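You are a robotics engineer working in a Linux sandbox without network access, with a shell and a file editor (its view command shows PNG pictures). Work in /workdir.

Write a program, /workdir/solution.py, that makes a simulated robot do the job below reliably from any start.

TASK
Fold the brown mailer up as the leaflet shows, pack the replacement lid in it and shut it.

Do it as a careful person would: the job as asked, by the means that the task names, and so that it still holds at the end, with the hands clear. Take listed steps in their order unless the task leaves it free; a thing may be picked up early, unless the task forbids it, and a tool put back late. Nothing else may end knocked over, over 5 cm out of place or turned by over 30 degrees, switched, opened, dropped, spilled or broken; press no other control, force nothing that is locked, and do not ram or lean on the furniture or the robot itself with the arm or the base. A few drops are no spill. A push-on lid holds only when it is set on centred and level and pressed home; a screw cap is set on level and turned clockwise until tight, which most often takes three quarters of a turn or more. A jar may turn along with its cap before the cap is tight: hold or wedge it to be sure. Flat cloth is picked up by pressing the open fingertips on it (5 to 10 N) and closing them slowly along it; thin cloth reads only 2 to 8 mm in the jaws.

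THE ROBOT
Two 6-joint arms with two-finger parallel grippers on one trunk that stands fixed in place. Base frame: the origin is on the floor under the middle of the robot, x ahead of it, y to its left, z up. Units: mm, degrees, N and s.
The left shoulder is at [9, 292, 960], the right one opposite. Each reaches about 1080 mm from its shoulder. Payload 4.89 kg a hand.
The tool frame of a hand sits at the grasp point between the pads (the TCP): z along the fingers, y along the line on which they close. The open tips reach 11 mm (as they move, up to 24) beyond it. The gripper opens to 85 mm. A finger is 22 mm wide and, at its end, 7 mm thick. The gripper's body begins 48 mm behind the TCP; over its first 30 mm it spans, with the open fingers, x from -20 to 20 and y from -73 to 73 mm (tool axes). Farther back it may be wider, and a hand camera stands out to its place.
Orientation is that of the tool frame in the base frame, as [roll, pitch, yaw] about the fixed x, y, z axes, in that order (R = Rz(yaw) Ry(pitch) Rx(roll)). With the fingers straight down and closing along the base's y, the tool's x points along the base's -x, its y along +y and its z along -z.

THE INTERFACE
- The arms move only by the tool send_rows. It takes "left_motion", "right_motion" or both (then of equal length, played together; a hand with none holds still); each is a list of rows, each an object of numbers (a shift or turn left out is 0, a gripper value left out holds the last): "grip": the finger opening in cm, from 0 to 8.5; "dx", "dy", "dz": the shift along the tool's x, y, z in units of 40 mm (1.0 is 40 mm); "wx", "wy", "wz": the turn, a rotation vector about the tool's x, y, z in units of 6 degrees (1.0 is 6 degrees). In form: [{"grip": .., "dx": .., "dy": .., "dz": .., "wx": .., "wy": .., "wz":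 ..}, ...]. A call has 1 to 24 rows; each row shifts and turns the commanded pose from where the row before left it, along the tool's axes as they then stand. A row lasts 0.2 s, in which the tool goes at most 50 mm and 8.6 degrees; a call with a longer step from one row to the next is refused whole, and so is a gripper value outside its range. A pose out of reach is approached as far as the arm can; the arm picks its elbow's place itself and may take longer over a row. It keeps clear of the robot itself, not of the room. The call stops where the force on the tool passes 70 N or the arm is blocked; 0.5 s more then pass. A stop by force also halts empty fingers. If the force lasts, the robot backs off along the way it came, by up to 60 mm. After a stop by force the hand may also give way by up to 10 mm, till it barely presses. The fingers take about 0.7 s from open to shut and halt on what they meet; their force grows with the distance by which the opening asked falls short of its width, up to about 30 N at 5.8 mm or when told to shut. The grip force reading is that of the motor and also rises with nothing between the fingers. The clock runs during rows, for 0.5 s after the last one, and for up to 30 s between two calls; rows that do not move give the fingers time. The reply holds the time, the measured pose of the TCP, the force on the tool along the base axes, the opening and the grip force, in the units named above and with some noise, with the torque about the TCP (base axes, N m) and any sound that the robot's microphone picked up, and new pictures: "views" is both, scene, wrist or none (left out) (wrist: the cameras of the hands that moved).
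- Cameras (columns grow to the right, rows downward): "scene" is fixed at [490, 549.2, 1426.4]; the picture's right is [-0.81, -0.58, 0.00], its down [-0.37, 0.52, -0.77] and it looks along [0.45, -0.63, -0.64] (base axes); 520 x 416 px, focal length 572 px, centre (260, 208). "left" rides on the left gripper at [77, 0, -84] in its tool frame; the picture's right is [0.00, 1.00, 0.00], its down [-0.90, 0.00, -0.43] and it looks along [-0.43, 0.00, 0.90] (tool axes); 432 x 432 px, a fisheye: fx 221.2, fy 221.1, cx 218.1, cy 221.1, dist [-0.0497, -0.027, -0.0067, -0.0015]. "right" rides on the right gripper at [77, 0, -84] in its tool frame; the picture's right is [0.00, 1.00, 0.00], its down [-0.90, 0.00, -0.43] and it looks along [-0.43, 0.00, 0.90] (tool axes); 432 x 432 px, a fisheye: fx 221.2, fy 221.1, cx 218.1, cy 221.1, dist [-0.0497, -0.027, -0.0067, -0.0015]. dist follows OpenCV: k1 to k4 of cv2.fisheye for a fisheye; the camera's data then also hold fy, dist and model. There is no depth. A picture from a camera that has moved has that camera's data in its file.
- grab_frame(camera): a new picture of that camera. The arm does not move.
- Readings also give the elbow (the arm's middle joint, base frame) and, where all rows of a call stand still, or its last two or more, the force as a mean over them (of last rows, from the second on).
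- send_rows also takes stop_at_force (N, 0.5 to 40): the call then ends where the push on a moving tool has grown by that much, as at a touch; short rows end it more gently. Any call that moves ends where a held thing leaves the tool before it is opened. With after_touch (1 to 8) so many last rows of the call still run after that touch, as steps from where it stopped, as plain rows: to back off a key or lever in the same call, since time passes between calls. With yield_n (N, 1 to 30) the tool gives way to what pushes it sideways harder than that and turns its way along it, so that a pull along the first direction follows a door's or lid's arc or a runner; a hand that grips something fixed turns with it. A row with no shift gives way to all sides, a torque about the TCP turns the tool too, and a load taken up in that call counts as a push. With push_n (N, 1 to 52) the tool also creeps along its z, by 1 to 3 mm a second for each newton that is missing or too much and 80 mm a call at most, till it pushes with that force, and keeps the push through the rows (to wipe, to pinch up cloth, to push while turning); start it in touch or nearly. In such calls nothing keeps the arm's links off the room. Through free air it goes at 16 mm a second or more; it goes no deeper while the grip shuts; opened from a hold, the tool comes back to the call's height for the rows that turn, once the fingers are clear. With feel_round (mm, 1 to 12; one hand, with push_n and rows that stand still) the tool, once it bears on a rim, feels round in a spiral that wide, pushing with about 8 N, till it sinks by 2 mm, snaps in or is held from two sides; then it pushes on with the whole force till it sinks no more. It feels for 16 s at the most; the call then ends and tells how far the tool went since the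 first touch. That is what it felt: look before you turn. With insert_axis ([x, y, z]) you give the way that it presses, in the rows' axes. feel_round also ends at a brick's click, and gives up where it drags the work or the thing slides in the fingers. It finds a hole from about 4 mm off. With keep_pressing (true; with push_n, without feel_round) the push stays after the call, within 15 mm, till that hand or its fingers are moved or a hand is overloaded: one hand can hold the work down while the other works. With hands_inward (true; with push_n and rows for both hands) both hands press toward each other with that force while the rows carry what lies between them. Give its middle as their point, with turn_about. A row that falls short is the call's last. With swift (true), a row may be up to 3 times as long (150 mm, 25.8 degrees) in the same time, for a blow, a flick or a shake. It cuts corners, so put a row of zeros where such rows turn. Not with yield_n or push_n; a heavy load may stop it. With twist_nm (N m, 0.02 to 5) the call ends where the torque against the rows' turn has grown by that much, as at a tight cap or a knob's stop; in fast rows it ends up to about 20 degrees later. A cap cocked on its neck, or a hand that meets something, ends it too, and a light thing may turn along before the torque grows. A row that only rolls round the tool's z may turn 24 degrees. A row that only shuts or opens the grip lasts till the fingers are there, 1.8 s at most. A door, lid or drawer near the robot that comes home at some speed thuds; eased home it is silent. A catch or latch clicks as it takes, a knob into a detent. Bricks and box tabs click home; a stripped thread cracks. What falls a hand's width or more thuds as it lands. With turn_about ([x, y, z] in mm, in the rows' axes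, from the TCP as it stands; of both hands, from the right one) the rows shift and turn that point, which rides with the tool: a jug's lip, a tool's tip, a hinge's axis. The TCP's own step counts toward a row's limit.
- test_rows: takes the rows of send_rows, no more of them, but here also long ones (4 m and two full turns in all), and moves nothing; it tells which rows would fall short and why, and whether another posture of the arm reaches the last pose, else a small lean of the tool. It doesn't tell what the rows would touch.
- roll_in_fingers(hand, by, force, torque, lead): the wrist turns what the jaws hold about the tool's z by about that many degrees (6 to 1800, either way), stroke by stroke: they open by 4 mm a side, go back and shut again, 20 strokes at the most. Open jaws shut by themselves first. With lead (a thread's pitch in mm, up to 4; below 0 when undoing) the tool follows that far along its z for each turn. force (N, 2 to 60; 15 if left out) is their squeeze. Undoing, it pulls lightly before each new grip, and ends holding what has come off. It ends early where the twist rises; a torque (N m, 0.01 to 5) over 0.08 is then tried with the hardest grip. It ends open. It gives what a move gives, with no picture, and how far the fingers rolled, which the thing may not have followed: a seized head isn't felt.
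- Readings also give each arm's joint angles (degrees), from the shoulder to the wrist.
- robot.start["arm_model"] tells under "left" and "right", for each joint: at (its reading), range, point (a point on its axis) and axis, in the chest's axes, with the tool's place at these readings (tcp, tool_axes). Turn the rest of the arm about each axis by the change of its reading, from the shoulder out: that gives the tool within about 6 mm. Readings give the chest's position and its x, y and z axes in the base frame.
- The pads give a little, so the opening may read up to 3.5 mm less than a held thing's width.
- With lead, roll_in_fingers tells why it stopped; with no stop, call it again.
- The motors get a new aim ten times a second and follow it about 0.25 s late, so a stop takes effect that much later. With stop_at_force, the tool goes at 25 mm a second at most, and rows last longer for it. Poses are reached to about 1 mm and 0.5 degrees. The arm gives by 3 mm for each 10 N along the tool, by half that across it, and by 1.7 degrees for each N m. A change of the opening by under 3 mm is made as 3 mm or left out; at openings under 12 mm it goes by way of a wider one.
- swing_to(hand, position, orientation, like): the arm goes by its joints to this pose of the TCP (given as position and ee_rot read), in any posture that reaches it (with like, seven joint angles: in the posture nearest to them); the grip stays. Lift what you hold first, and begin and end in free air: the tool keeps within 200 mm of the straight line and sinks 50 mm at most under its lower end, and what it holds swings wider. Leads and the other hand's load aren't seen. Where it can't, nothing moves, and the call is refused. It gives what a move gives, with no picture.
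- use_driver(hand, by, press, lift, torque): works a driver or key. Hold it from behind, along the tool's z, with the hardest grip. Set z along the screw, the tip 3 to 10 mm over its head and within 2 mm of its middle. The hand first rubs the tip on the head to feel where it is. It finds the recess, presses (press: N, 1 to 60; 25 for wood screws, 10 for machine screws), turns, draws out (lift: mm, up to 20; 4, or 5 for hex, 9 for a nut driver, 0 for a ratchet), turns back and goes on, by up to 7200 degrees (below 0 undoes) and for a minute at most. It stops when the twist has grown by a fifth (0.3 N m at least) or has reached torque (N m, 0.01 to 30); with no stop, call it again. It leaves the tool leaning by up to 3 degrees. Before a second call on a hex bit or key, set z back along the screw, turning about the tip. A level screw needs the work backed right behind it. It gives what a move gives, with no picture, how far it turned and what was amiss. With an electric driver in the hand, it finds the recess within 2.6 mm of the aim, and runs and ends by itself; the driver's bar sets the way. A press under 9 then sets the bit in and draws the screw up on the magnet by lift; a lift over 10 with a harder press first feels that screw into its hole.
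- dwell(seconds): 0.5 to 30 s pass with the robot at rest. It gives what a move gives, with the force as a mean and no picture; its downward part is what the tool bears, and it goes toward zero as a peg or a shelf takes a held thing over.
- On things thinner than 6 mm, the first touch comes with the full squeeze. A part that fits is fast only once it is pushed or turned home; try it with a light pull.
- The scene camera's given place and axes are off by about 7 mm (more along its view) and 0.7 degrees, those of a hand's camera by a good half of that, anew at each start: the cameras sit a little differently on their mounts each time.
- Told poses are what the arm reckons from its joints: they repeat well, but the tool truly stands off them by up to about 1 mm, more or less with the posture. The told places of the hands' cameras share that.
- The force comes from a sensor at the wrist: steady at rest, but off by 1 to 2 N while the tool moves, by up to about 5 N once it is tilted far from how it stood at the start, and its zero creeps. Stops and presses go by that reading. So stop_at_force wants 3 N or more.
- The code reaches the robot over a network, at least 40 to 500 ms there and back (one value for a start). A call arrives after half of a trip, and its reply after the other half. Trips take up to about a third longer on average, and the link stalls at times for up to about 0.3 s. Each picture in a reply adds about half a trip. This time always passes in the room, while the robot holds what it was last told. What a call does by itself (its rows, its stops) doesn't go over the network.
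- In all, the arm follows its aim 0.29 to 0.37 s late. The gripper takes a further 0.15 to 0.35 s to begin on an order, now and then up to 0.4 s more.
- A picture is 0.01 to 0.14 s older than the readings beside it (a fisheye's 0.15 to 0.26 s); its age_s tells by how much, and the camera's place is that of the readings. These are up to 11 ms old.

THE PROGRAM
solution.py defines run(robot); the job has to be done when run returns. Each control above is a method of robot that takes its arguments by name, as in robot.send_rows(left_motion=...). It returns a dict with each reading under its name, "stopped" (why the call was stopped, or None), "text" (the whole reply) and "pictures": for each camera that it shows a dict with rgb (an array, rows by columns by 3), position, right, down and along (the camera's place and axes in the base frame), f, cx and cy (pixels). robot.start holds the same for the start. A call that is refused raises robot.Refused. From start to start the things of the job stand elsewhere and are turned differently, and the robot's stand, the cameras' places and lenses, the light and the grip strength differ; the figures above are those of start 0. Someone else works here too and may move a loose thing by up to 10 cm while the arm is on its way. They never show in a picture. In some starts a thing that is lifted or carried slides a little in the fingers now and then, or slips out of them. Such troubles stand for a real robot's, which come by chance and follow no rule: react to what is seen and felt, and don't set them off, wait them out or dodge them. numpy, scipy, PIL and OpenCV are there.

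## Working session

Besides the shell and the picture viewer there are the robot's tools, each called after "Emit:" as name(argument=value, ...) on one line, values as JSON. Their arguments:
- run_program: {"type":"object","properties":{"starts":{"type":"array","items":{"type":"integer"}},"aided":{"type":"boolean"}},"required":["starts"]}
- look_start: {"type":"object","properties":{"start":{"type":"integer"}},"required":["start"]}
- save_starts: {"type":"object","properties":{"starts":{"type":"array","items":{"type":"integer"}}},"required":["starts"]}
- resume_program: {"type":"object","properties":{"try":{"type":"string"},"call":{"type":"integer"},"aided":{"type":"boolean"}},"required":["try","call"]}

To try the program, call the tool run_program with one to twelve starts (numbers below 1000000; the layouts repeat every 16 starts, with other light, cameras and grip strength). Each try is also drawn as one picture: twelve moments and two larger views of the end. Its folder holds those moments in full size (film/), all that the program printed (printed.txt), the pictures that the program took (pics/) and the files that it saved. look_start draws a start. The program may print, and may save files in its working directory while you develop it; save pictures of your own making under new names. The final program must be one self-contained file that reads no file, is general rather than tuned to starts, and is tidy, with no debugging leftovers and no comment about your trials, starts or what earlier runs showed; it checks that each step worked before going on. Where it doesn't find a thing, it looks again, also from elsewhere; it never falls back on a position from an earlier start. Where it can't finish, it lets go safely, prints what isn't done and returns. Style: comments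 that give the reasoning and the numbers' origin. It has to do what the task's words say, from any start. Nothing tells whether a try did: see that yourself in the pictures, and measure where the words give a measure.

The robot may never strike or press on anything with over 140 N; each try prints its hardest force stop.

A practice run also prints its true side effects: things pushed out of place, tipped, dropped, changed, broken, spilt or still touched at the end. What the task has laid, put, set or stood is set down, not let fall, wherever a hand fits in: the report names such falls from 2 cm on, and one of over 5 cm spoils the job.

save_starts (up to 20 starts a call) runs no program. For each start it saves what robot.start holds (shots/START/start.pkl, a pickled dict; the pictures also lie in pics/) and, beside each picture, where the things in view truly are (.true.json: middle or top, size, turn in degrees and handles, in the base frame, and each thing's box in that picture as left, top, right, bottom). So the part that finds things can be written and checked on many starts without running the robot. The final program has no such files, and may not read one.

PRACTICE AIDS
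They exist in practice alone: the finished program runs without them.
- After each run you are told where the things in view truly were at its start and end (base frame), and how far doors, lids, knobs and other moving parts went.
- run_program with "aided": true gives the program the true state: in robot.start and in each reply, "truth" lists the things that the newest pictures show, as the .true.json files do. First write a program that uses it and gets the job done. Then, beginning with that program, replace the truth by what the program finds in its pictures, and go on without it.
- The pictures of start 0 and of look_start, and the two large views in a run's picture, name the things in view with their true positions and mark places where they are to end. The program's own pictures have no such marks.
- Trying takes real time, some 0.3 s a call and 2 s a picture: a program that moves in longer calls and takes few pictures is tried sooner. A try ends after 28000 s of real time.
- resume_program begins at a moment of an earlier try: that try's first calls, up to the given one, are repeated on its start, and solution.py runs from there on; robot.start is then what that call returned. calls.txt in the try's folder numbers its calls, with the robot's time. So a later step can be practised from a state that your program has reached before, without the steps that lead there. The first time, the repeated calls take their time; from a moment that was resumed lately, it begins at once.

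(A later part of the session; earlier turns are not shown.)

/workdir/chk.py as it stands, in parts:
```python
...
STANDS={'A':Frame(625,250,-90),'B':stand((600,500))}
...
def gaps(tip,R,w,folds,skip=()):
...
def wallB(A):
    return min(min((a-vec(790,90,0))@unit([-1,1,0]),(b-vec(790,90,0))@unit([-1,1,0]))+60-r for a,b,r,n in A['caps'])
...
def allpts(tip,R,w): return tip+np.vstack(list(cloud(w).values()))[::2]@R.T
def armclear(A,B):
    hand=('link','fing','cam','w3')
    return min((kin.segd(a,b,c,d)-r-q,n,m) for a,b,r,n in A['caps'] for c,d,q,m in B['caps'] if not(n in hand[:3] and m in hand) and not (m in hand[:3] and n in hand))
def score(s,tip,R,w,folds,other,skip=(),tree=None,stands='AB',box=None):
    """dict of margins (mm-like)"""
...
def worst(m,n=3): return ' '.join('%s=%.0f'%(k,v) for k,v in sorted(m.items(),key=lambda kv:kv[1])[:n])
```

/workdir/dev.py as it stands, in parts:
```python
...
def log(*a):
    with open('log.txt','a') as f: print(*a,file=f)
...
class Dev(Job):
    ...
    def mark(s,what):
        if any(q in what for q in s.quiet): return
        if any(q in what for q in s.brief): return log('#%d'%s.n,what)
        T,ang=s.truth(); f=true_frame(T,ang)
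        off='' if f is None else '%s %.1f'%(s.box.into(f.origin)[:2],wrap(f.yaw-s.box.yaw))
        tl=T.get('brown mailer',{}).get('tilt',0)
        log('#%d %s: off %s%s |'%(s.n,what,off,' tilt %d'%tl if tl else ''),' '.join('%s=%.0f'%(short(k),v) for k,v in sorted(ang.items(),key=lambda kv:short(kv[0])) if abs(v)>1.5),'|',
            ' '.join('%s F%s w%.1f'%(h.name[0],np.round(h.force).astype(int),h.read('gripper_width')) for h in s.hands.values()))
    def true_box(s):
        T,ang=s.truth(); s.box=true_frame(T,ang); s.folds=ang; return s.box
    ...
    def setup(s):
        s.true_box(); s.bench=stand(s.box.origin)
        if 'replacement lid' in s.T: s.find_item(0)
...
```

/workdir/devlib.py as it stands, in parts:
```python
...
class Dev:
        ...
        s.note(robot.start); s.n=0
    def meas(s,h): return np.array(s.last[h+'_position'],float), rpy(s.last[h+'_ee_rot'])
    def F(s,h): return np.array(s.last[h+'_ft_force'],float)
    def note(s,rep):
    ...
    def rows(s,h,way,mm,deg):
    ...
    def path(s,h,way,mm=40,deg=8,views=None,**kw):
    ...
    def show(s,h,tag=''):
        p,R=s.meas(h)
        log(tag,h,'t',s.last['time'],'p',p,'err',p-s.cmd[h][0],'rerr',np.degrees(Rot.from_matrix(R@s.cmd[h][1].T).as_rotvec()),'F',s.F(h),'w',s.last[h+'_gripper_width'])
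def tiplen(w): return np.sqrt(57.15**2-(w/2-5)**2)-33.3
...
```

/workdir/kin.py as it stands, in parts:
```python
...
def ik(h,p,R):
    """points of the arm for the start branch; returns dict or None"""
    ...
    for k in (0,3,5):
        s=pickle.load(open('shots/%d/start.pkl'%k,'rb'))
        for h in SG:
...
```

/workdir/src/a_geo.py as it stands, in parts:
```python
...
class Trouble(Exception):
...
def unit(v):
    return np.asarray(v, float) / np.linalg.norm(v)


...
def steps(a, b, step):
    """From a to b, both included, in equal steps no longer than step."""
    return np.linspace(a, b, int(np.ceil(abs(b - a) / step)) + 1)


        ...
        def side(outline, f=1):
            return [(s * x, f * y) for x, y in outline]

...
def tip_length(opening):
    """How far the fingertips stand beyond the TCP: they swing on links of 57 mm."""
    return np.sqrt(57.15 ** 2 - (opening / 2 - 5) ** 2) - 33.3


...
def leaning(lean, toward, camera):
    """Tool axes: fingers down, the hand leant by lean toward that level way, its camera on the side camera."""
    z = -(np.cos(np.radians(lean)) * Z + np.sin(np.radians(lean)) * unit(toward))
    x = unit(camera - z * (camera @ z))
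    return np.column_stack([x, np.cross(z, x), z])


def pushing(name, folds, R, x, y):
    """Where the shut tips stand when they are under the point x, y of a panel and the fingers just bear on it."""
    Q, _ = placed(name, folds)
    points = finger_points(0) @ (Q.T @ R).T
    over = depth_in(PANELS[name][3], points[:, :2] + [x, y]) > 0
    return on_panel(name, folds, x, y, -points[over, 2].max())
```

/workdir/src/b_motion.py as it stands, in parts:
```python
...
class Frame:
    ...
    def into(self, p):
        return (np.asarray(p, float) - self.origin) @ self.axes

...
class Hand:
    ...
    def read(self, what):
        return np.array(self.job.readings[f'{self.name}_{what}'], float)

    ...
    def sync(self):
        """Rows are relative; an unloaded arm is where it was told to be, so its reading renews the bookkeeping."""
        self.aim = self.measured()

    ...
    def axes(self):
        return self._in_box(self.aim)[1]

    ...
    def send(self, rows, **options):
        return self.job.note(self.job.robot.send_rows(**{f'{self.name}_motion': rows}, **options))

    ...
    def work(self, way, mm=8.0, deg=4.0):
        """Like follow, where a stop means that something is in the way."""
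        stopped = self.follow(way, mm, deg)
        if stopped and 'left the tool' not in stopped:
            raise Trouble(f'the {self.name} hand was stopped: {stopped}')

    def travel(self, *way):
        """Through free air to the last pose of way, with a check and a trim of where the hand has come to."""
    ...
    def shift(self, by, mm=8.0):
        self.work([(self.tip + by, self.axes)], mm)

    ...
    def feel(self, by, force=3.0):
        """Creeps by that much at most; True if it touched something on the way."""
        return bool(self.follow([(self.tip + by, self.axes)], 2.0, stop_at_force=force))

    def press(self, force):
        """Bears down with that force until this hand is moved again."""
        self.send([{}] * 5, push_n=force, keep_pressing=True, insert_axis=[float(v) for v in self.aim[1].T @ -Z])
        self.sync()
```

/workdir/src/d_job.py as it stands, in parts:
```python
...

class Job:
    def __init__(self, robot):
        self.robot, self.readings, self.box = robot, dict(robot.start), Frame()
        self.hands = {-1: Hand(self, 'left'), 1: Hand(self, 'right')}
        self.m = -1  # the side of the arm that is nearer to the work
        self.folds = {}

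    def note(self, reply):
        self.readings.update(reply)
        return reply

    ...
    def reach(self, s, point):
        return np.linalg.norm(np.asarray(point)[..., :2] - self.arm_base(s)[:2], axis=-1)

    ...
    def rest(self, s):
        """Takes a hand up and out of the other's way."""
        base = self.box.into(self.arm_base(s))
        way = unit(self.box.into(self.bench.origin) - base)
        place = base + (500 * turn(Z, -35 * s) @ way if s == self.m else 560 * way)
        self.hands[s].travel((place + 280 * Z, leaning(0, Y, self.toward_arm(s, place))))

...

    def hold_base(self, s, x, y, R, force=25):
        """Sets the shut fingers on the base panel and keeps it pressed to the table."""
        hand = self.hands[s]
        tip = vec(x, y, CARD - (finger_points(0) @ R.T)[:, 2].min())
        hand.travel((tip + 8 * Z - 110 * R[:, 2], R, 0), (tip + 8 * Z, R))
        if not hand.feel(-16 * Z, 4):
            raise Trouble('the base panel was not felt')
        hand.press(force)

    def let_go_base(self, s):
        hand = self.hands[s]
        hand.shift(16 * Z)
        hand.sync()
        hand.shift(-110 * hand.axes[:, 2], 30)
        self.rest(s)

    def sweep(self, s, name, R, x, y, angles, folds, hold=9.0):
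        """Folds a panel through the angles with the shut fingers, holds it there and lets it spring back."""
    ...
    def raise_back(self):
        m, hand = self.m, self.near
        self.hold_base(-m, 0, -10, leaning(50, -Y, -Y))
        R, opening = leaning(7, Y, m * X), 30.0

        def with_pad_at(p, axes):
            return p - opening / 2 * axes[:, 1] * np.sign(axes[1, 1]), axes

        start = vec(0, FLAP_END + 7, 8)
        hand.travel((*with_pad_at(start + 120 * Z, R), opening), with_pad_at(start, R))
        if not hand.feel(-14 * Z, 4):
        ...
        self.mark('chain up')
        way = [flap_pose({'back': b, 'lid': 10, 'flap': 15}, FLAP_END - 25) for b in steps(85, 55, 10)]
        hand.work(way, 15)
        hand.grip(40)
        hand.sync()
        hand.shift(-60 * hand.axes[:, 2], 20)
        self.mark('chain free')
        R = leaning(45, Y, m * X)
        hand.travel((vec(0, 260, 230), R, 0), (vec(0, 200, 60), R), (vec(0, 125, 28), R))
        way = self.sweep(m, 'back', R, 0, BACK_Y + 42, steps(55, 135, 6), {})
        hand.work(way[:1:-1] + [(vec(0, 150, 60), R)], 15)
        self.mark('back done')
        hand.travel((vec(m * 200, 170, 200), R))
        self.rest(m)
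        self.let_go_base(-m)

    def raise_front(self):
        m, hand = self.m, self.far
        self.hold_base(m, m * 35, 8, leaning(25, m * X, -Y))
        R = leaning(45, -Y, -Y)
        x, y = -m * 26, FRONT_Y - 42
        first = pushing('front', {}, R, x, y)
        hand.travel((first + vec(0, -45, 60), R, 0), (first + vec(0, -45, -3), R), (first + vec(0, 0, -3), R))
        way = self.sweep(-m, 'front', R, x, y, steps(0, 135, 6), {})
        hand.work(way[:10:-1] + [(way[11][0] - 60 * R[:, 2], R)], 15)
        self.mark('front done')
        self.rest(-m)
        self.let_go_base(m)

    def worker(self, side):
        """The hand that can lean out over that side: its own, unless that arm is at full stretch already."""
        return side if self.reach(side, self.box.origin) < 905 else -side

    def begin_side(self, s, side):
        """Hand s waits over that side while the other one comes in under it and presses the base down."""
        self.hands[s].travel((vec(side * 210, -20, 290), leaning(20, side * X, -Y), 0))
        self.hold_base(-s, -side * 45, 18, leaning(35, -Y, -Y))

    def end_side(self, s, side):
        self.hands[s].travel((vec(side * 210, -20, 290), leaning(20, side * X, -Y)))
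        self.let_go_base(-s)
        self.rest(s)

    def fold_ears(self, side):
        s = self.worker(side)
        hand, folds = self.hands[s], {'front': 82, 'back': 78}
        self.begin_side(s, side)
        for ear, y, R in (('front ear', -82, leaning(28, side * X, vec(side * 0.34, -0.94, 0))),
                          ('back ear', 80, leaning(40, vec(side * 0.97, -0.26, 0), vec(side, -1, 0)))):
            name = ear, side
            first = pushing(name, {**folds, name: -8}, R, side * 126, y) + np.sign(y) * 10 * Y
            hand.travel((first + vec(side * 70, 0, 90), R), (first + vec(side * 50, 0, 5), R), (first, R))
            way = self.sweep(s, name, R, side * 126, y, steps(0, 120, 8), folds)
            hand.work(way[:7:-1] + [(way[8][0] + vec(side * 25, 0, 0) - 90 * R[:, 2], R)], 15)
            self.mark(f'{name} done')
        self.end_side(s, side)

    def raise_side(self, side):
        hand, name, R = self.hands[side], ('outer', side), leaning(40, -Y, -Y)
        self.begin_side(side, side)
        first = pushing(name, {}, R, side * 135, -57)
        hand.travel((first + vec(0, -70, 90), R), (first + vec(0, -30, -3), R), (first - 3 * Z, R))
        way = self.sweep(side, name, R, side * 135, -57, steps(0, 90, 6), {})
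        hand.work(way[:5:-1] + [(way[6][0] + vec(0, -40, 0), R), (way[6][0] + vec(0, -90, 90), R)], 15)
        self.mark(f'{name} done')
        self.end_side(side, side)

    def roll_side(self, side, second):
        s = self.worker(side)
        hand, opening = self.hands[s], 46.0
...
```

View /workdir/runs/022_start3/film.png

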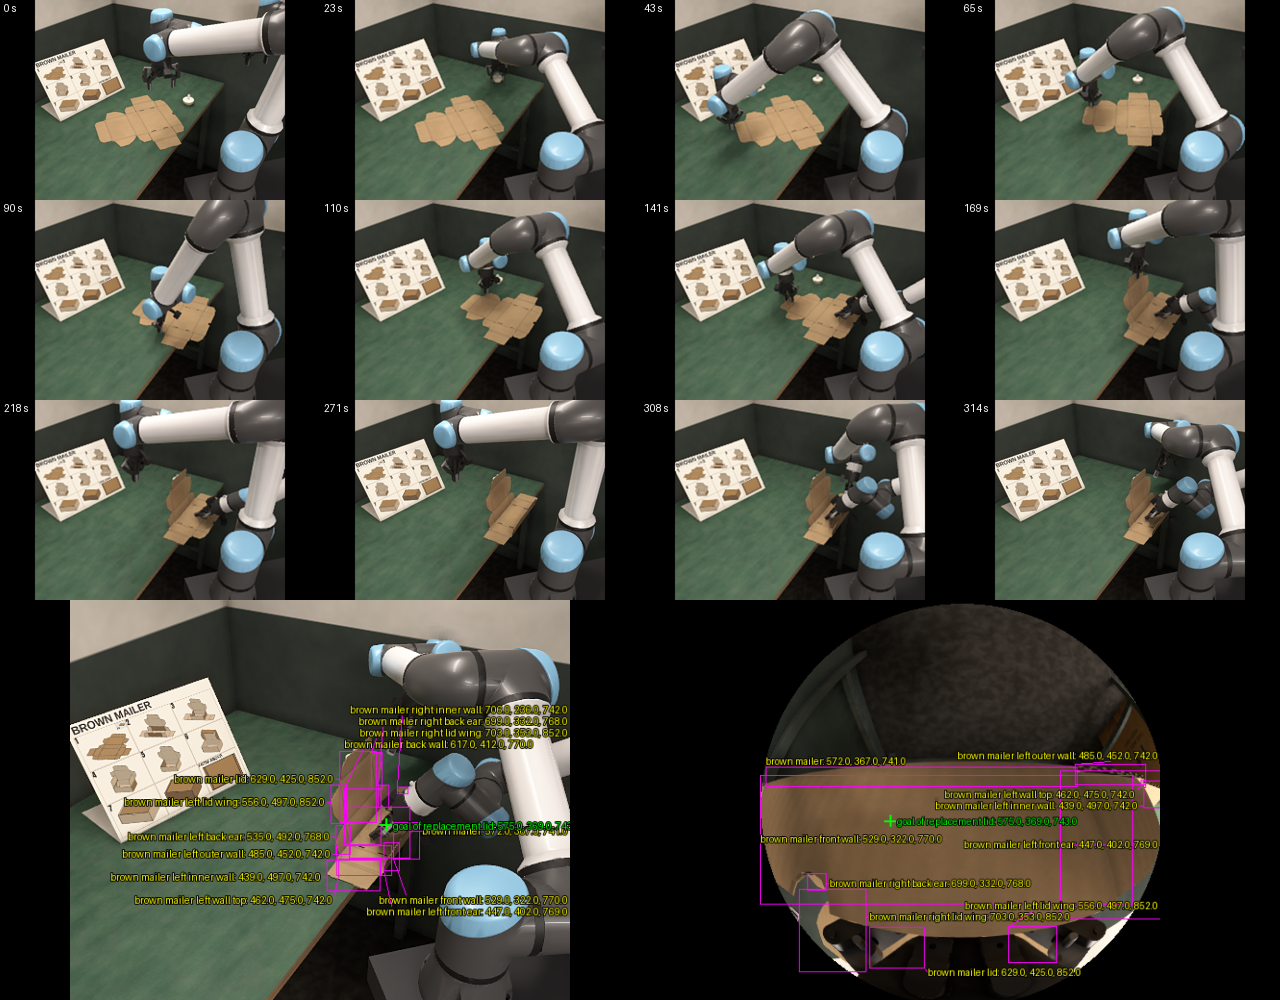

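```bash
cd /workdir && tail -6 runs/022_start3/calls.txt | cut -c1-300; cat > fake.py <<'EOF'
# kinematic dry run: reports the worst margins between marks
from chk import *
import pickle
class Fake:
    def __init__(s,k):
        s.start=pickle.load(open('shots/%d/start.pkl'%k,'rb')); s.job=None; s.M={}; s.k=0
        s.P={h:[np.array(s.start[h+'_position'],float),Rotation.from_euler('xyz',s.start[h+'_ee_rot'],degrees=True).as_matrix(),85.] for h in('left','right')}
        s.q7={}
    def reply(s,stopped=None):
        r={'stopped':stopped,'text':''}
        for h,(p,R,w) in s.P.items():
            r[h+'_position']=p.copy(); r[h+'_ee_rot']=Rotation.from_matrix(R).as_euler('xyz',degrees=True); r[h+'_gripper_width']=w; r[h+'_ft_force']=[0,0,0]
        return r
    def dwell(s,seconds): return s.reply()
    def note(s,k,v,h):
        j=s.job; p,R,w=s.P[h]
        if v<s.M.get(k,(1e9,))[0]: s.M[k]=(v,np.round(j.box.into(p+R[:,2]*tip_length(w))).astype(int))
    def check(s,h):
        j=s.job; p,R,w=s.P[h]; A=kin.ik(h,p,R); o='left' if h=='right' else 'right'; n=h[0]+':'
        if A is None or 'caps' not in A: return s.note(n+'reach',-99 if A is None else 816-A['L'],h)
        s.note(n+'far',816-A['L']+15,h); s.note(n+'near',A['L']-118,h); s.note(n+'q7',175-abs(A['q7'])+15,h)
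        if j.bench.yaw>-60: s.note(n+'wall',wallB(A),h)
        for a,b,r,nm in A['caps']:
            if nm not in('fing','link','cam'):
                for q in(a,b,(a+b)/2):
                    q=j.bench.into(q); s.note(n+'table',np.hypot(max(0,-35-q[1]),q[2])-r,h)
        B=kin.ik(o,*s.P[o][:2])
        if B and 'caps' in B: c=armclear(A,B); s.note(n+'arms',c[0],h)
        tip=j.box.into(p+R[:,2]*tip_length(w)); Rb=j.box.axes.T@R
        po,Ro,wo=s.P[o]
        if np.linalg.norm(po-p)<300:
            s.note(n+'hands',cKDTree(allpts(po+Ro[:,2]*tip_length(wo),Ro,round(wo))).query(allpts(p+R[:,2]*tip_length(w),R,round(w))[::3],distance_upper_bound=100)[0].min(),h)
        if tip[2]<260 and s.panels:
            for g,part,nm in gaps(tip,Rb,round(w),j.folds)[:6]:
                s.note(n+part+'-'+nm,g*3,h)
    panels=True
    def send_rows(s,left_motion=None,right_motion=None,**o):
        for h,rows in(('left',left_motion),('right',right_motion)):
            if not rows: continue
            if 'stop_at_force' in o: rows=rows[:max(1,len(rows)//2)]
            for i,r in enumerate(rows):
                p,R,w=s.P[h]; d=np.array([r.get(k,0) for k in('dx','dy','dz')])*40
                s.P[h]=[p+R@d,R@Rotation.from_rotvec(np.radians([6*r.get(k,0) for k in('wx','wy','wz')])).as_matrix(),r.get('grip',w/10)*10]
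                if np.linalg.norm(d)>12 or i%3==0 or i==len(rows)-1: s.check(h)
        return s.reply('touch' if 'stop_at_force' in o else None)
class Dry(Job):
    limit=25
    def __init__(s,st,folds={}):
        r=Fake(0 if st=='A' else 3); super().__init__(r); r.job=s; s.box=s.bench=STANDS[st]; s.folds=dict(folds); s.st=st
        r.panels=False; s.rest(1); s.rest(-1); r.M={}; r.panels=True
    def mark(s,what):
        M=s.robot.M; s.robot.M={}
        print(s.st,what,'::',' '.join('%s=%.0f%s'%(k,v/(3 if '-' in k else 1),str(p).replace('  ',' ')) for k,(v,p) in sorted(M.items(),key=lambda kv:kv[1][0])[:7] if v<s.limit))
    def find_box(s,*a): pass
    def find_item(s,*a): pass
EOF
cat > t1.py <<'EOF'
from fake import *
for st in 'BA':
    j=Dry(st,{'front':79,'back':75,'lid':4,'flap':16}); j.robot.panels=False
    j.fold_ears(1); j.mark('end'); j.fold_ears(-1); j.mark('end'); j.raise_side(-1);j.mark('end'); j.raise_side(1);j.mark('end'); j.roll_side(1,False); j.mark('end')
EOF
time python3 t1.py | grep -v ':: $'
```

```text
220 312.4 s grab_frame
221 312.5 s grab_frame
222 314.1 s send_rows
223 314.2 s grab_frame
224 314.3 s grab_frame
225 314.4 s grab_frame
B ('back ear', 1) held :: l:wall=-11[191 105 107]
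B ('back ear', 1) done :: l:wall=-16[197 19 99]
B end :: l:wall=-4[199 13 131]
B ('front ear', -1) held :: l:near=7[-173 -95  28]
B ('outer', 1) held :: r:reach=-44[210 -20 290] r:wall=-38[199 -35 258]
B end :: r:reach=-44[210 -20 290] r:wall=-39[200 -38 262]
B chain upright :: l:wall=-28[245  0 118]
B inner down :: l:hands=21[73 0 28]
B width 38 :: l:hands=21[77 0 26]
B width 30 :: l:hands=23[81 0 24]
B width 24 :: l:arms=18[84 0 23] l:hands=24[84 0 23]
B width 18 :: l:arms=9[87 0 22] l:hands=24[87 0 22]
B width 12 :: l:arms=3[89 0 22] l:hands=25[89 0 22]
B pinched :: l:arms=4[90 0 22]
B let go :: l:arms=3[90 0 22] l:hands=24[90 0 22]
A ('outer', -1) done :: l:near=14[-141 -147  97]
A inner down :: r:hands=21[73 0 28]
A width 38 :: r:hands=21[77 0 26]
A width 30 :: r:hands=23[81 0 24]
A width 24 :: r:hands=24[84 0 23]
A width 18 :: r:hands=24[87 0 22]
A width 12 :: r:hands=25[89 0 22]
A let go :: r:hands=24[90 0 22]
real	0m3.328s
user	0m3.304s
sys	0m0.132s
```

```bash
cd /workdir && python3 - <<'EOF'
p='/workdir/src/d_job.py'; s=open(p).read()
s=s[:s.index("    def worker(self, side):")]
s+='''    def worker(self, side):
        """The hand that can lean out over that side: its own, unless that arm is at full stretch already."""
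        return side if self.reach(side, self.box.origin) < 905 else -side

    def steady_base(self, s, side):
        """Hand s holds the base down, from over the front wall and away from that side."""
        self.hold_base(s, -side * 45, 20, leaning(38, -Y, -Y))

    def fold_ears(self, side):
        s = self.worker(side)
        hand, folds, mirror = self.hands[s], {'front': 82, 'back': 78}, vec(side, 1, 1)

        def pose(x, y, z, lean, toward=X, camera=vec(1, -2, 0)):
            return vec(x, y, z) * mirror, leaning(lean, toward * mirror, camera * mirror)

        waiting = pose(160, -20, 270, 20)
        hand.travel((*waiting, 0))
        self.steady_base(-s, side)
        lean = 15 if s == side == self.m else 28  # the near arm is folded up tightly on its own side
        hand.travel(pose(150, -60, 130, lean), pose(135, -100, 90, lean), pose(126, -96, 25, lean))
        R = hand.axes
        way = self.sweep(s, ('front ear', side), R, side * 126, -82, steps(0, 122, 8), folds)
        hand.work(way[:8:-1], 15)
        self.mark('front ear done')
        out, camera = vec(0.97, -0.26, 0), vec(1, -1, 0)
        hand.travel(pose(140, -30, 100, 25), pose(168, 30, 90, 25, out, camera), pose(166, 70, 50, 30, out, camera),
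                    pose(160, 100, 28, 34, out, camera), pose(128, 100, 24, 40, out, camera))
        way = self.sweep(s, ('back ear', side), hand.axes, side * 126, 80, steps(0, 122, 8), folds)
        hand.work(way[:9:-1] + [pose(135, 20, 60, 30, out, camera), pose(150, -10, 120, 22)], 15)
        self.mark('back ear done')
        hand.travel(waiting)
        self.let_go_base(-s)
        self.rest(s)

    def raise_side(self, side):
        hand, name, R = self.hands[side], ('outer', side), leaning(38, -Y, -Y)
        first = pushing(name, {}, R, side * 135, -57)
        waiting = first + vec(0, -50, 150), R
        hand.travel((*waiting, 0))
        self.steady_base(-side, side)
        hand.travel((first + vec(0, -25, 30), R), (first + vec(0, -20, -3), R), (first - 3 * Z, R))
        way = self.sweep(side, name, R, side * 135, -57, steps(0, 90, 6), {})
        hand.work(way[:5:-1] + [(way[6][0] + vec(0, -28, 0), R)], 15)
        self.mark('outer done')
        hand.travel(waiting)
        self.let_go_base(-side)
        self.rest(side)

    def roll_side(self, side, second):
        s = self.worker(side)
        hand, opening = self.hands[s], 46.0

        def pose(x, z, lean, at, width=opening):
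            """The inner (at = -1) or outer (at = 1) pad's tip at x, z."""
            across = vec(np.cos(np.radians(lean)), 0, -np.sin(np.radians(lean)))
            return (vec(x, 0, z) - at * width / 2 * across) * [side, 1, 1], leaning(lean, side * X, -Y), width

        waiting = pose(150, 270, 12, -1)
        hand.travel(waiting)
        if second:
            self.grip_wall(-s, -side)
        else:
            self.steady_base(-s, side)
        hand.travel(pose(203, 150, 10, -1), pose(203, 68, 10, -1))
        hand.work([pose(*p, -1) for p in ((175, 82, 14), (150, 93, 20), (125, 100, 26), (101, 101, 30))])
        self.mark('chain upright')
        hand.work([pose(x, z, 30, -1) for x, z in ((85, 101), (70, 95), (60, 82), (56, 66))], 5)
        self.mark('inner level')
        hand.work([pose(95.5, z, lean, 1) for z, lean in ((42, 30), (32, 22), (22, 14))], 4, 2)
        self.mark('inner down')
        for width, lean in ((38, 11), (30, 8), (24, 5), (18, 3), (12, 2)):
            hand.work([pose(95.5, 22, lean, 1, width)[:2] + (hand.opening,)] * 2 + [pose(95.5, 22, lean, 1, width)] * 3)
            self.mark(f'width {width}')
        hand.work([(vec(side * 90, 0, 22), hand.axes, 0)] * 5)
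        self.mark('pinched')
        hand.work([(vec(side * 90, 0, 22), hand.axes, 30)] * 5)
        hand.work([pose(115, 75, 8, 1, 30)], 15)
        self.mark('let go')
        hand.travel(waiting)
        self.let_go_base(-s)
        self.rest(s)
'''
open(p,'w').write(s)
EOF
sed -i "s/c=armclear(A,B); s.note(n+'arms',c\[0\],h)/c=armclear(A,B); s.note(n+'arms %s.%s'%c[1:],c[0],h)/" fake.py; time python3 t1.py | grep -v ':: $'
```

```text
B ('front ear', 1) held :: l:arms link.w1=22[131 -98 58]
B inner down :: l:hands=22[73 0 28]
B width 38 :: l:hands=22[77 0 26]
B width 30 :: l:hands=24[81 0 24]
B width 24 :: l:hands=25[84 0 23]
B width 18 :: l:arms w2.w2=22[87 0 22]
B width 12 :: l:arms w2.w2=20[90 0 22]
B pinched :: l:arms w2.w2=20[90 0 22]
B let go :: l:arms w2.w2=20[90 0 22]
A inner down :: r:hands=22[73 0 28]
A width 38 :: r:hands=22[77 0 26]
A width 30 :: r:hands=24[81 0 24]
A width 24 :: r:hands=25[84 0 23]
real	0m3.315s
user	0m3.426s
sys	0m0.072s
```

Emit:
resume_program(try="021_start3", call=194, aided=true)

```text
start 3: the program ran to its end; ended at 459 s after 117 calls; force stops 0; side effects: post box is still touched; picture: runs/023_start3/film.png
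truly, at the start (base frame, mm): brown mailer middle [598.0, 566.0, 741.0], turned 8.0 degrees; replacement lid middle [691.0, 350.0, 756.0], turned 157.0 degrees; brown mailer inside top [597.0, 570.0, 743.0], turned 8.0 degrees; brown mailer left wall top middle [444.0, 544.0, 741.0], turned to 0.0 degrees (shut 90.0, open 0.0); brown mailer left outer wall middle [476.0, 549.0, 741.0], turned to -0.0 degrees (shut 90.0, open 0.0); brown mailer left inner wall middle [413.0, 540.0, 741.0], turned to 0.0 degrees (shut 90.0, open 0.0); brown mailer left back ear middle [472.0, 633.0, 741.0], turned to 0.0 degrees (shut 90.0, open 0.0); brown mailer left front ear middle [496.0, 467.0, 741.0], turned to -0.0 degrees (shut 90.0, open 0.0); brown mailer back wall middle [586.0, 651.0, 741.0], turned to -0.0 degrees (shut 90.0, open 0.0); brown mailer left lid wing middle [471.0, 720.0, 741.0], turned to 0.0 degrees (shut 90.0, open 0.0); brown mailer front wall middle [610.0, 482.0, 741.0], turned to 0.0 degrees (shut 90.0, open 0.0); brown mailer lid middle [574.0, 734.0, 741.0], turned to -0.0 degrees (shut 90.0, open 0.0); brown mailer right outer wall middle [719.0, 584.0, 741.0], turned to -0.0 degrees (shut 90.0, open 0.0); brown mailer right back ear middle [699.0, 666.0, 741.0], turned to 0.0 degrees (shut 90.0, open 0.0); brown mailer tuck flap middle [562.0, 814.0, 741.0], turned to -0.0 degrees (shut 90.0, open 0.0); brown mailer right front ear middle [723.0, 499.0, 741.0], turned to -0.0 degrees (shut 90.0, open 0.0)
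truly, at the end (base frame, mm): brown mailer middle [574.0, 369.0, 741.0], turned -46.0 degrees; brown mailer inside top [577.0, 372.0, 743.0], turned -46.0 degrees; brown mailer right back ear middle [674.0, 330.0, 776.0], turned to 72.2 degrees (shut 90.0, open 0.0); brown mailer right front ear middle [612.0, 268.0, 775.0], turned to 68.7 degrees (shut 90.0, open 0.0); brown mailer back wall middle [622.0, 415.0, 769.0], turned to 69.7 degrees (shut 90.0, open 0.0); brown mailer right outer wall middle [660.0, 281.0, 741.0], turned to 0.0 degrees (shut 90.0, open 0.0); brown mailer front wall middle [527.0, 323.0, 769.0], turned to 71.7 degrees (shut 90.0, open 0.0); brown mailer left front ear middle [475.0, 409.0, 775.0], turned to 70.7 degrees (shut 90.0, open 0.0); brown mailer right wall top middle [682.0, 258.0, 742.0], turned to -0.1 degrees (shut 90.0, open 0.0); brown mailer left inner wall middle [465.0, 481.0, 810.0], turned to -0.0 degrees (shut 90.0, open 0.0); brown mailer left outer wall middle [495.0, 450.0, 763.0], turned to 47.2 degrees (shut 90.0, open 0.0); brown mailer lid middle [640.0, 433.0, 849.0], turned to 4.1 degrees (shut 90.0, open 0.0); brown mailer right lid wing middle [712.0, 359.0, 850.0], turned to -0.0 degrees (shut 90.0, open 0.0); brown mailer right inner wall middle [705.0, 235.0, 742.0], turned to 0.1 degrees (shut 90.0, open 0.0); brown mailer left back ear middle [537.0, 469.0, 776.0], turned to 72.4 degrees (shut 90.0, open 0.0); brown mailer left lid wing middle [568.0, 507.0, 850.0], turned to 0.0 degrees (shut 90.0, open 0.0)
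truly, parts that move: brown mailer left wall top turns from 90 (shut) to 0 (open) degrees: 0 at the start, 0 to 0 on the way, -0 at the end; brown mailer left outer wall turns from 90 (shut) to 0 (open) degrees: -0 at the start, -0 to 85 on the way, 47.2 at the end; brown mailer left inner wall turns from 90 (shut) to 0 (open) degrees: 0 at the start, 0 to 0 on the way, -0 at the end; brown mailer left back ear turns from 90 (shut) to 0 (open) degrees: 0 at the start, 0 to 123.8 on the way, 72.4 at the end; brown mailer left front ear turns from 90 (shut) to 0 (open) degrees: -0 at the start, -0.1 to 121.1 on the way, 70.7 at the end; brown mailer back wall turns from 90 (shut) to 0 (open) degrees: -0 at the start, -0 to 79.7 on the way, 69.7 at the end; brown mailer left lid wing turns from 90 (shut) to 0 (open) degrees: 0 at the start, 0 to 0 on the way, 0 at the end; brown mailer front wall turns from 90 (shut) to 0 (open) degrees: 0 at the start, 0 to 82.5 on the way, 71.7 at the end
```

```bash
cd /workdir && ./lastlog 220
```

```text
/workdir/runs/023_start3/
#20 ('front ear', 1) held: off [-0.4  0.7] -0.0 | Rfe=117 back=75 front=82 lid=4 | l F[1 0 1] w0.0 r F[ 2 -5 25] w0.0
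#24 front ear done: off [-0.4  0.7] -0.0 | Rfe=69 back=75 front=78 lid=4 | l F[0 0 1] w0.0 r F[ 2 -5 25] w0.0
#32 ('back ear', 1) held: off [-0.6  1. ] -0.1 | Rbe=123 Rfe=69 back=79 front=78 lid=4 | l F[ 2 -1  1] w0.0 r F[ 2 -4 25] w0.0
#36 back ear done: off [-0.6  1. ] -0.1 | Rbe=72 Rfe=69 back=75 front=78 lid=4 | l F[1 0 0] w0.0 r F[ 3 -4 25] w0.0
#66 ('front ear', -1) held: off [-0.3  0.9] 0.0 | Lfe=120 Rbe=72 Rfe=69 back=74 flap=16 front=81 lid=4 | l F[-1  0  0] w0.0 r F[ 2 -5 24] w0.0
#70 front ear done: off [-0.3  1. ] 0.1 | Lfe=71 Rfe=69 back=74 front=77 lid=4 | l F[ 0  0 -1] w0.0 r F[ 2 -5 24] w0.0
#77 ('back ear', -1) held: off [-0.3  1.1] 0.1 | Lbe=123 Lfe=71 Rbe=72 Rfe=69 back=79 front=77 lid=4 | l F[-2  1 -1] w0.0 r F[ 1 -3 24] w0.0
#81 back ear done: off [-0.3  1. ] 0.2 | Lbe=72 Lfe=71 Rbe=72 Rfe=69 back=74 front=77 lid=4 | l F[ 0  1 -1] w0.0 r F[ 1 -3 24] w0.0
#94 ears: off [-0.   0.4] 0.1 | Lbe=72 Lfe=71 Rfe=69 back=74 flap=16 front=77 lid=4 | l F[0 0 0] w0.0 r F[-1 -1  0] w0.0
#106 ('outer', -1) held: off [-0.6  3.5] -1.4 | Lbe=87 Lfe=88 Lo=85 Rbe=72 Rfe=69 back=70 front=72 lid=4 | l F[-2  0 -2] w0.0 r F[ 1 -1 24] w0.0
#110 outer done: off [-0.6  3.5] -1.4 | Lbe=72 Lfe=71 Lo=47 Rbe=72 Rfe=69 back=70 front=72 lid=4 | l F[-1  0 -1] w0.0 r F[ 1 -1 23] w0.0
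   TEXT left hand out of reach, approached as far as the arm can: row 2 (row 2: the arm would meet the robot's body; short by 17.0 mm and 0.0 degrees)
   TEXT left hand out of reach, approached as far as the arm can: row 1 (row 1: the arm would meet the robot's body; short by 15.0 mm and 0.0 degrees)
   TEXT left hand out of reach, approached as far as the arm can: row 1 (row 1: the arm would meet the robot's body; short by 20.0 mm and 0.0 degrees)
   TEXT left hand out of reach, approached as far as the arm can: row 1 (row 1: the arm would meet the robot's body; short by 20.0 mm and 0.0 degrees)
TROUBLE the left hand cannot reach its place
#117 trouble: off [-0.6  3.6] -1.4 | Lbe=72 Lfe=71 Lo=47 Rbe=72 Rfe=69 back=70 front=72 lid=4 | l F[ 0  0 -2] w0.0 r F[ 1 -4 26] w0.0
```

```bash
cd /workdir && python3 - <<'EOF'
p='/workdir/src/b_motion.py'; s=open(p).read()
s=s.replace('''        self.send([{}] * 5, push_n=force, keep_pressing=True, insert_axis=[float(v) for v in self.aim[1].T @ -Z])
''','''        # The arm is stiffest along the tool: a leaning hand has to creep a little backward to push straight down.
        R = self.aim[1]
        way = unit(-Z - 0.3 * R[:, 2] * [1, 1, 0])
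        self.send([{}] * 5, push_n=force, keep_pressing=True, insert_axis=[float(v) for v in R.T @ way])
''')
open(p,'w').write(s)
p='/workdir/src/d_job.py'; s=open(p).read()
s=s.replace("def hold_base(self, s, x, y, R, force=25):","def hold_base(self, s, x, y, R, force=32):")
s=s.replace('''    def steady_base(self, s, side):
        """Hand s holds the base down, from over the front wall and away from that side."""
        self.hold_base(s, -side * 45, 20, leaning(38, -Y, -Y))''','''    def steady_base(self, s, x):
        """Hand s holds the base down, from over the front wall."""
        self.hold_base(s, x, 20, leaning(38, -Y, -Y))''')
s=s.replace("self.steady_base(-s, side)","self.steady_base(-s, -side * 45)").replace("self.steady_base(-side, side)","self.steady_base(-side, -side * 30)")
s=s.replace("waiting = first + vec(0, -50, 150), R","waiting = first + vec(0, -20, 130), leaning(28, -Y, -Y)")
s=s.replace('''        way = self.sweep(s, ('front ear', side), R, side * 126, -82, steps(0, 122, 8), folds)''','''        way = self.sweep(s, ('front ear', side), R, side * 126, -82, steps(0, self.EAR, 8), folds)''')
s=s.replace('''hand.axes, side * 126, 80, steps(0, 122, 8), folds)''','''hand.axes, side * 126, 80, steps(0, self.EAR, 8), folds)''')
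s=s.replace("class Job:\n","class Job:\n    EAR = 122\n")
open(p,'w').write(s)
EOF
cat > t1.py <<'EOF'
from chk import *
F={'front':82,'back':78,'lid':4,'flap':16}
for name,y,R in (('front ear',-82,leaning(28,X,vec(1,-2,0))),('back ear',80,leaning(40,vec(.97,-.26,0),vec(1,-1,0)))):
    for a in (122,135,150,160):
        f={**F,(name,1):a}
        if name=='back ear': f['front ear',1]=88
        t=pushing((name,1),f,R,126,y); print(name,a,t,gaps(t,R,0,f)[:4], worst(score(1,t,R,0,None,(vec(-45,20,9),leaning(38,-Y,-Y),0),stands='A')))
EOF
python3 t1.py | sed 's/np.float64//g' | cut -c1-300
```

```text
front ear 122 [ 80.1 -23.8  31.8] [((0.4632522978790896), 'fing', 'Rfe'), ((16.896198314634354), 'link', 'Rfe'), ((21.536591921992212), 'fing', 'front'), ((23.969427667091), 'fing', 'base')] hands=26 armsA w3/w3=52 lowA=68
front ear 135 [ 73.5 -25.5  31.6] [((0.41885761318488934), 'fing', 'Rfe'), ((15.82850428484193), 'link', 'Rfe'), ((19.844729934063157), 'fing', 'front'), ((22.912604846718946), 'link', 'front')] hands=23 armsA w3/w3=49 lowA=68
front ear 150 [ 65.8 -29.5  31.1] [((0.34115519525750915), 'fing', 'Rfe'), ((14.254754452401611), 'link', 'Rfe'), ((15.820390300709114), 'fing', 'front'), ((19.615215687002237), 'link', 'front')] hands=19 armsA w3/w3=45 lowA=68
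front ear 160 [ 61.  -33.5  30.5] [((0.2760405608627212), 'fing', 'Rfe'), ((11.71866440139211), 'fing', 'front'), ((13.033524300846729), 'link', 'Rfe'), ((16.11680076493298), 'link', 'front')] hands=17 armsA w3/w3=42 lowA=67
back ear 122 [78.4 26.6 31.9] [((-3.0), 'fing', 'Rbe'), ((15.051929900725817), 'fing', 'Rfe'), ((15.67694214736408), 'box', 'Rw'), ((16.85179006132836), 'link', 'Rfe')] hands=34 lowA=60 armsA w3/w3=63
back ear 135 [70.5 30.2 31.1] [((-3.0), 'fing', 'Rbe'), ((11.96393386157256), 'box', 'Rw'), ((14.87536288969534), 'link', 'Rw'), ((16.73639566522564), 'link', 'Rfe')] hands=31 lowA=59 armsA w3/w3=60
back ear 150 [63.7 34.7 30.2] [((-3.0), 'fing', 'Rbe'), ((7.362283863470566), 'box', 'Rw'), ((8.670730871500115), 'link', 'Rw'), ((12.533495239024116), 'fing', 'back')] hands=29 armsA w3/w3=58 lowA=58
back ear 160 [59.7 38.7 29.3] [((-3.0), 'fing', 'Rbe'), ((3.3127368189271706), 'box', 'Rw'), ((4.461446249733479), 'link', 'Rw'), ((8.474059613323032), 'fing', 'back')] hands=28 armsA w3/w3=56 lowA=57
```

```bash
cd /workdir && cat > solution.py <<'EOF'
import sys,time
sys.path.insert(0,'/workdir')
from dev import *
def run(robot):
    j=Dev(robot); j.setup(); j.EAR=152
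    for h in j.hands.values(): h.opening=0
    try:
        j.fold_ears(1); j.fold_ears(-1); j.mark('ears')
        j.raise_side(-1); j.raise_side(1); j.mark('outer'); j.true_box()
        j.roll_side(1,False)
    except Trouble as e: log('TROUBLE',e); j.mark('trouble')
EOF
```

```text
(no output)
```

Emit:
resume_program(try="021_start3", call=194, aided=true)

```text
start 3: the program ran to its end; ended at 612 s after 235 calls; force stops 0; side effects: none; picture: runs/024_start3/film.png
truly, at the start (base frame, mm): brown mailer middle [598.0, 566.0, 741.0], turned 8.0 degrees; replacement lid middle [691.0, 350.0, 756.0], turned 157.0 degrees; brown mailer inside top [597.0, 570.0, 743.0], turned 8.0 degrees; brown mailer left wall top middle [444.0, 544.0, 741.0], turned to 0.0 degrees (shut 90.0, open 0.0); brown mailer left outer wall middle [476.0, 549.0, 741.0], turned to -0.0 degrees (shut 90.0, open 0.0); brown mailer left inner wall middle [413.0, 540.0, 741.0], turned to 0.0 degrees (shut 90.0, open 0.0); brown mailer left back ear middle [472.0, 633.0, 741.0], turned to 0.0 degrees (shut 90.0, open 0.0); brown mailer left front ear middle [496.0, 467.0, 741.0], turned to -0.0 degrees (shut 90.0, open 0.0); brown mailer back wall middle [586.0, 651.0, 741.0], turned to -0.0 degrees (shut 90.0, open 0.0); brown mailer left lid wing middle [471.0, 720.0, 741.0], turned to 0.0 degrees (shut 90.0, open 0.0); brown mailer front wall middle [610.0, 482.0, 741.0], turned to 0.0 degrees (shut 90.0, open 0.0); brown mailer lid middle [574.0, 734.0, 741.0], turned to -0.0 degrees (shut 90.0, open 0.0); brown mailer right outer wall middle [719.0, 584.0, 741.0], turned to -0.0 degrees (shut 90.0, open 0.0); brown mailer right back ear middle [699.0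, 666.0, 741.0], turned to 0.0 degrees (shut 90.0, open 0.0); brown mailer tuck flap middle [562.0, 814.0, 741.0], turned to -0.0 degrees (shut 90.0, open 0.0); brown mailer right front ear middle [723.0, 499.0, 741.0], turned to -0.0 degrees (shut 90.0, open 0.0)
truly, at the end (base frame, mm): brown mailer middle [565.0, 354.0, 741.0], turned -43.0 degrees; replacement lid middle [920.0, 339.0, 756.0], turned 163.0 degrees; brown mailer inside top [567.0, 357.0, 743.0], turned -43.0 degrees; brown mailer left lid wing middle [552.0, 492.0, 849.0], turned to 0.0 degrees (shut 90.0, open 0.0); brown mailer tuck flap middle [639.0, 434.0, 926.0], turned to 15.7 degrees (shut 90.0, open 0.0); brown mailer left inner wall middle [449.0, 460.0, 810.0], turned to -0.0 degrees (shut 90.0, open 0.0); brown mailer lid middle [628.0, 422.0, 848.0], turned to 4.3 degrees (shut 90.0, open 0.0); brown mailer left wall top middle [465.0, 445.0, 787.0], turned to -0.0 degrees (shut 90.0, open 0.0); brown mailer left back ear middle [528.0, 447.0, 776.0], turned to 89.4 degrees (shut 90.0, open 0.0); brown mailer left outer wall middle [481.0, 430.0, 763.0], turned to 47.4 degrees (shut 90.0, open 0.0); brown mailer left front ear middle [464.0, 389.0, 775.0], turned to 70.7 degrees (shut 90.0, open 0.0); brown mailer back wall middle [610.0, 403.0, 769.0], turned to 69.0 degrees (shut 90.0, open 0.0); brown mailer front wall middle [520.0, 306.0, 769.0], turned to 71.8 degrees (shut 90.0, open 0.0); brown mailer right lid wing middle [704.0, 353.0, 849.0], turned to -0.0 degrees (shut 90.0, open 0.0); brown mailer right front ear middle [605.0, 260.0, 775.0], turned to 82.0 degrees (shut 90.0, open 0.0); brown mailer right inner wall middle [641.0, 283.0, 811.0], turned to 63.7 degrees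 (shut 90.0, open 0.0)
truly, parts that move: brown mailer left wall top turns from 90 (shut) to 0 (open) degrees: 0 at the start, 0 to 0 on the way, -0 at the end; brown mailer left outer wall turns from 90 (shut) to 0 (open) degrees: -0 at the start, -0 to 90.4 on the way, 47.4 at the end; brown mailer left inner wall turns from 90 (shut) to 0 (open) degrees: 0 at the start, 0 to 0 on the way, -0 at the end; brown mailer left back ear turns from 90 (shut) to 0 (open) degrees: 0 at the start, 0 to 150.9 on the way, 89.4 at the end; brown mailer left front ear turns from 90 (shut) to 0 (open) degrees: -0 at the start, -0.1 to 136.4 on the way, 70.7 at the end; brown mailer back wall turns from 90 (shut) to 0 (open) degrees: -0 at the start, -0 to 75.4 on the way, 69 at the end; brown mailer left lid wing turns from 90 (shut) to 0 (open) degrees: 0 at the start, 0 to 0 on the way, 0 at the end; brown mailer front wall turns from 90 (shut) to 0 (open) degrees: 0 at the start, 0 to 78.8 on the way, 71.8 at the end
```

```bash
cd /workdir && ./lastlog 220
```

```text
/workdir/runs/024_start3/
#21 ('front ear', 1) held: off [-0.3 -0.4] 0.1 | Rfe=139 back=75 front=74 lid=4 | l F[1 0 1] w0.0 r F[ 2  1 32] w0.0
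#25 front ear done: off [-0.3 -0.4] 0.1 | Rfe=82 back=75 front=73 lid=4 | l F[0 0 1] w0.0 r F[ 2  1 32] w0.0
#34 ('back ear', 1) held: off [-0.3 -0.5] 0.0 | Rbe=148 Rfe=82 back=70 front=73 lid=4 | l F[ 1 -1  1] w0.0 r F[ 1  0 32] w0.0
#38 back ear done: off [-0.3 -0.5] 0.1 | Rbe=88 Rfe=82 back=68 front=73 lid=4 | l F[1 0 0] w0.0 r F[ 1  1 32] w0.0
#65 ('front ear', -1) held: off [ 0.3 -3.8] 0.4 | Lfe=136 Rbe=88 Rfe=79 back=68 flap=16 front=77 lid=4 | l F[-1  1  0] w0.0 r F[ 2  1 32] w0.0
#69 front ear done: off [ 0.3 -4. ] 0.5 | Lfe=80 Rbe=88 Rfe=79 back=68 front=75 lid=4 | l F[0 1 0] w0.0 r F[ 2  1 32] w0.0
#78 ('back ear', -1) held: off [ 0.1 -4.1] 0.4 | Lbe=151 Lfe=80 Rbe=88 Rfe=79 back=67 flap=16 front=75 lid=4 | l F[-1  1 -2] w0.0 r F[ 1  2 32] w0.0
#82 back ear done: off [ 0.1 -4.2] 0.4 | Lbe=90 Lfe=80 Rbe=88 Rfe=79 back=66 front=75 lid=4 | l F[ 0  1 -1] w0.0 r F[ 1  2 32] w0.0
#97 ears: off [ 0.2 -7.1] 0.0 | Lbe=90 Lfe=80 Rfe=79 back=66 flap=16 front=75 lid=4 | l F[0 0 1] w0.0 r F[0 0 0] w0.0
#114 ('outer', -1) held: off [-0.1 -6.4] -0.5 | Lbe=90 Lfe=90 Lo=90 Rbe=88 Rfe=79 back=66 flap=16 front=75 lid=4 | l F[-2 -1 -3] w0.0 r F[ 2  2 32] w0.0
#118 outer done: off [-0.1 -6.6] -0.5 | Lbe=90 Lfe=80 Lo=51 Rbe=88 Rfe=79 back=66 front=75 lid=4 | l F[ 0  0 -2] w0.0 r F[ 2  2 32] w0.0
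#150 ('outer', 1) held: off [ 0.7 -9.3] 0.7 | Lbe=90 Lfe=80 Lo=49 Rbe=95 Rfe=97 Ro=92 back=66 flap=16 front=74 lid=4 | l F[-3  6 31] w0.0 r F[ 4 -2 -3] w0.0
#154 outer done: off [ 0.9 -9.5] 0.7 | Lbe=90 Lfe=80 Lo=49 Rbe=88 Rfe=82 Ro=52 back=66 flap=16 front=74 lid=4 | l F[-2  5 31] w0.0 r F[ 2 -1 -1] w0.0
#168 outer: off [  0.7 -10.4] 0.9 | Lbe=90 Lfe=80 Lo=49 Rfe=82 back=66 flap=16 front=74 lid=4 | l F[0 0 0] w0.0 r F[0 0 0] w0.0
#185 chain upright: off [ 0.  -0.1] 0.1 | Lbe=90 Lfe=73 Lo=48 Rbe=88 Rfe=89 Ri=3 Ro=88 Rt=3 back=66 front=74 lid=4 | l F[ 1 -1  1] w46.0 r F[ 1  0 33] w0.0
#189 inner level: off [-0.1 -0.3] 0.1 | Lbe=90 Lfe=73 Lo=48 Rbe=108 Rfe=106 Ri=19 Ro=94 Rt=58 back=66 front=74 lid=4 | l F[0 0 6] w46.8 r F[ 0  1 32] w0.0
#193 inner down: off [-0.  -0.3] 0.1 | Lbe=89 Lfe=73 Lo=48 Rbe=108 Rfe=112 Ri=88 Ro=97 Rt=25 back=67 front=72 lid=4 | l F[-7 -4 34] w52.0 r F[ 1  2 31] w0.0
#197 width 38: off [ 0.2 -0.4] 0.2 | Lbe=89 Lfe=73 Lo=48 Rbe=89 Rfe=89 Ri=109 Ro=89 Rt=22 back=67 front=70 | l F[-11  -3  27] w46.0 r F[ 1  1 32] w0.0
   STOP stopped in row 5 (left hand): the held thing left the tool; the commanded pose is now the measured one
#201 width 30: off [ 0.5 -0.4] 0.1 | Lbe=89 Lfe=73 Lo=48 Rbe=92 Rfe=92 Ri=104 Ro=90 Rt=24 back=68 front=70 | l F[ 6 -3 14] w34.5 r F[ 2  0 32] w0.0
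   STOP stopped in row 4 (left hand): the held thing left the tool; the commanded pose is now the measured one
#205 width 24: off [ 0.5 -0.3] 0.2 | Lbe=89 Lfe=73 Lo=48 Rbe=89 Rfe=89 Ri=104 Ro=89 Rt=26 back=68 front=70 | l F[-3 -2  7] w34.5 r F[ 2  0 32] w0.0
#209 width 18: off [ 0.9 -0.4] 0.2 | Lbe=89 Lfe=72 Lo=48 Rbe=89 Rfe=90 Ri=109 Ro=89 Rt=25 back=68 front=71 | l F[-29  -5  45] w31.6 r F[ 5  1 31] w0.0
#213 width 12: off [ 1.7 -0.2] 0.3 | Lbe=89 Lfe=72 Lo=48 Rbe=89 Rfe=90 Ri=109 Ro=89 Rt=26 back=68 front=71 | l F[-32  -3  44] w31.2 r F[ 6  1 31] w0.0
#217 pinched: off [ 2.1 -0.4] 0.4 | Lbe=89 Lfe=72 Lo=48 Rbe=89 Rfe=90 Ri=109 Ro=89 Rt=27 back=69 front=71 | l F[-32  -3  45] w30.8 r F[ 7  1 31] w0.0
#222 let go: off [ 4.1 -0.4] 0.4 | Lbe=89 Lfe=71 Lo=48 Rbe=87 Rfe=82 Ri=71 Ro=58 Rt=30 back=69 front=72 lid=4 | l F[0 0 1] w30.4 r F[ 8 -1 33] w0.0
```

```bash
cd /workdir
python3 - <<'EOF'
p='/workdir/src/b_motion.py'; s=open(p).read()
s=s[:s.index("    def press(self, force):")]+'''    def pressing_way(self):
        """The arm is stiffest along the tool: a leaning hand has to creep a little backward to push straight down."""
        return unit(-Z - 0.25 * self.axes[:, 2] * [1, 1, 0])

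    def press(self, force):
        """Bears down with that force until this hand is moved again."""
        way = self.axes.T @ self.pressing_way()
        self.send([{}] * 5, push_n=force, keep_pressing=True, insert_axis=[float(v) for v in way])
        self.sync()
'''
open(p,'w').write(s)
p='/workdir/src/d_job.py'; s=open(p).read()
s=s.replace("hand.shift(16 * Z)\n","hand.shift(-22 * hand.pressing_way(), 5)\n")
s=s.replace("self.hold_base(-m, 0, -10, leaning(50, -Y, -Y))","self.hold_base(-m, 0, -5, leaning(55, -Y, -Y))")
s=s.replace("BACK_Y + 42, steps(55, 135, 6), {})","BACK_Y + 42, steps(55, self.WALL, 6), {})")
s=s.replace("x, y, steps(0, 135, 6), {})","x, y, steps(0, self.WALL, 6), {})")
s=s.replace("self.hold_base(m, m * 35, 8, leaning(25, m * X, -Y))","self.hold_base(m, m * 45, 24, leaning(30, vec(m, -0.6, 0), -Y))")
s=s.replace("x, y = -m * 26, FRONT_Y - 42","x, y = -m * 40, FRONT_Y - 42")
s=s.replace("hand.travel((vec(0, 260, 230), R, 0), (vec(0, 200, 60), R), (vec(0, 125, 28), R))","hand.travel((vec(0, 250, 200), leaning(20, Y, m * X), 0), (vec(0, 215, 80), leaning(35, Y, m * X)), (vec(0, 125, 28), R))")
s=s.replace("    EAR = 122\n","    EAR = 152\n    WALL = 158\n")
open(p,'w').write(s)
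p='/workdir/dev.py'; s=open(p).read()
s=s.replace("""' tilt %d'%tl if tl else ''""","""' tilt %d z%s'%(tl,[T[k]['pivot'][2] for k in('front wall','back wall','left outer wall','right outer wall') if k in T]) if tl else ''""")
open(p,'w').write(s)
EOF
cat > solution.py <<'EOF'
import sys,time
sys.path.insert(0,'/workdir')
from dev import *
def run(robot):
    j=Dev(robot); j.setup(); j.hands[-1].opening=0
    try:
        j.raise_back(); j.true_box(); j.raise_front(); j.mark('end')
    except Trouble as e: log('TROUBLE',e); j.mark('trouble')
EOF
```

```text
(no output)
```

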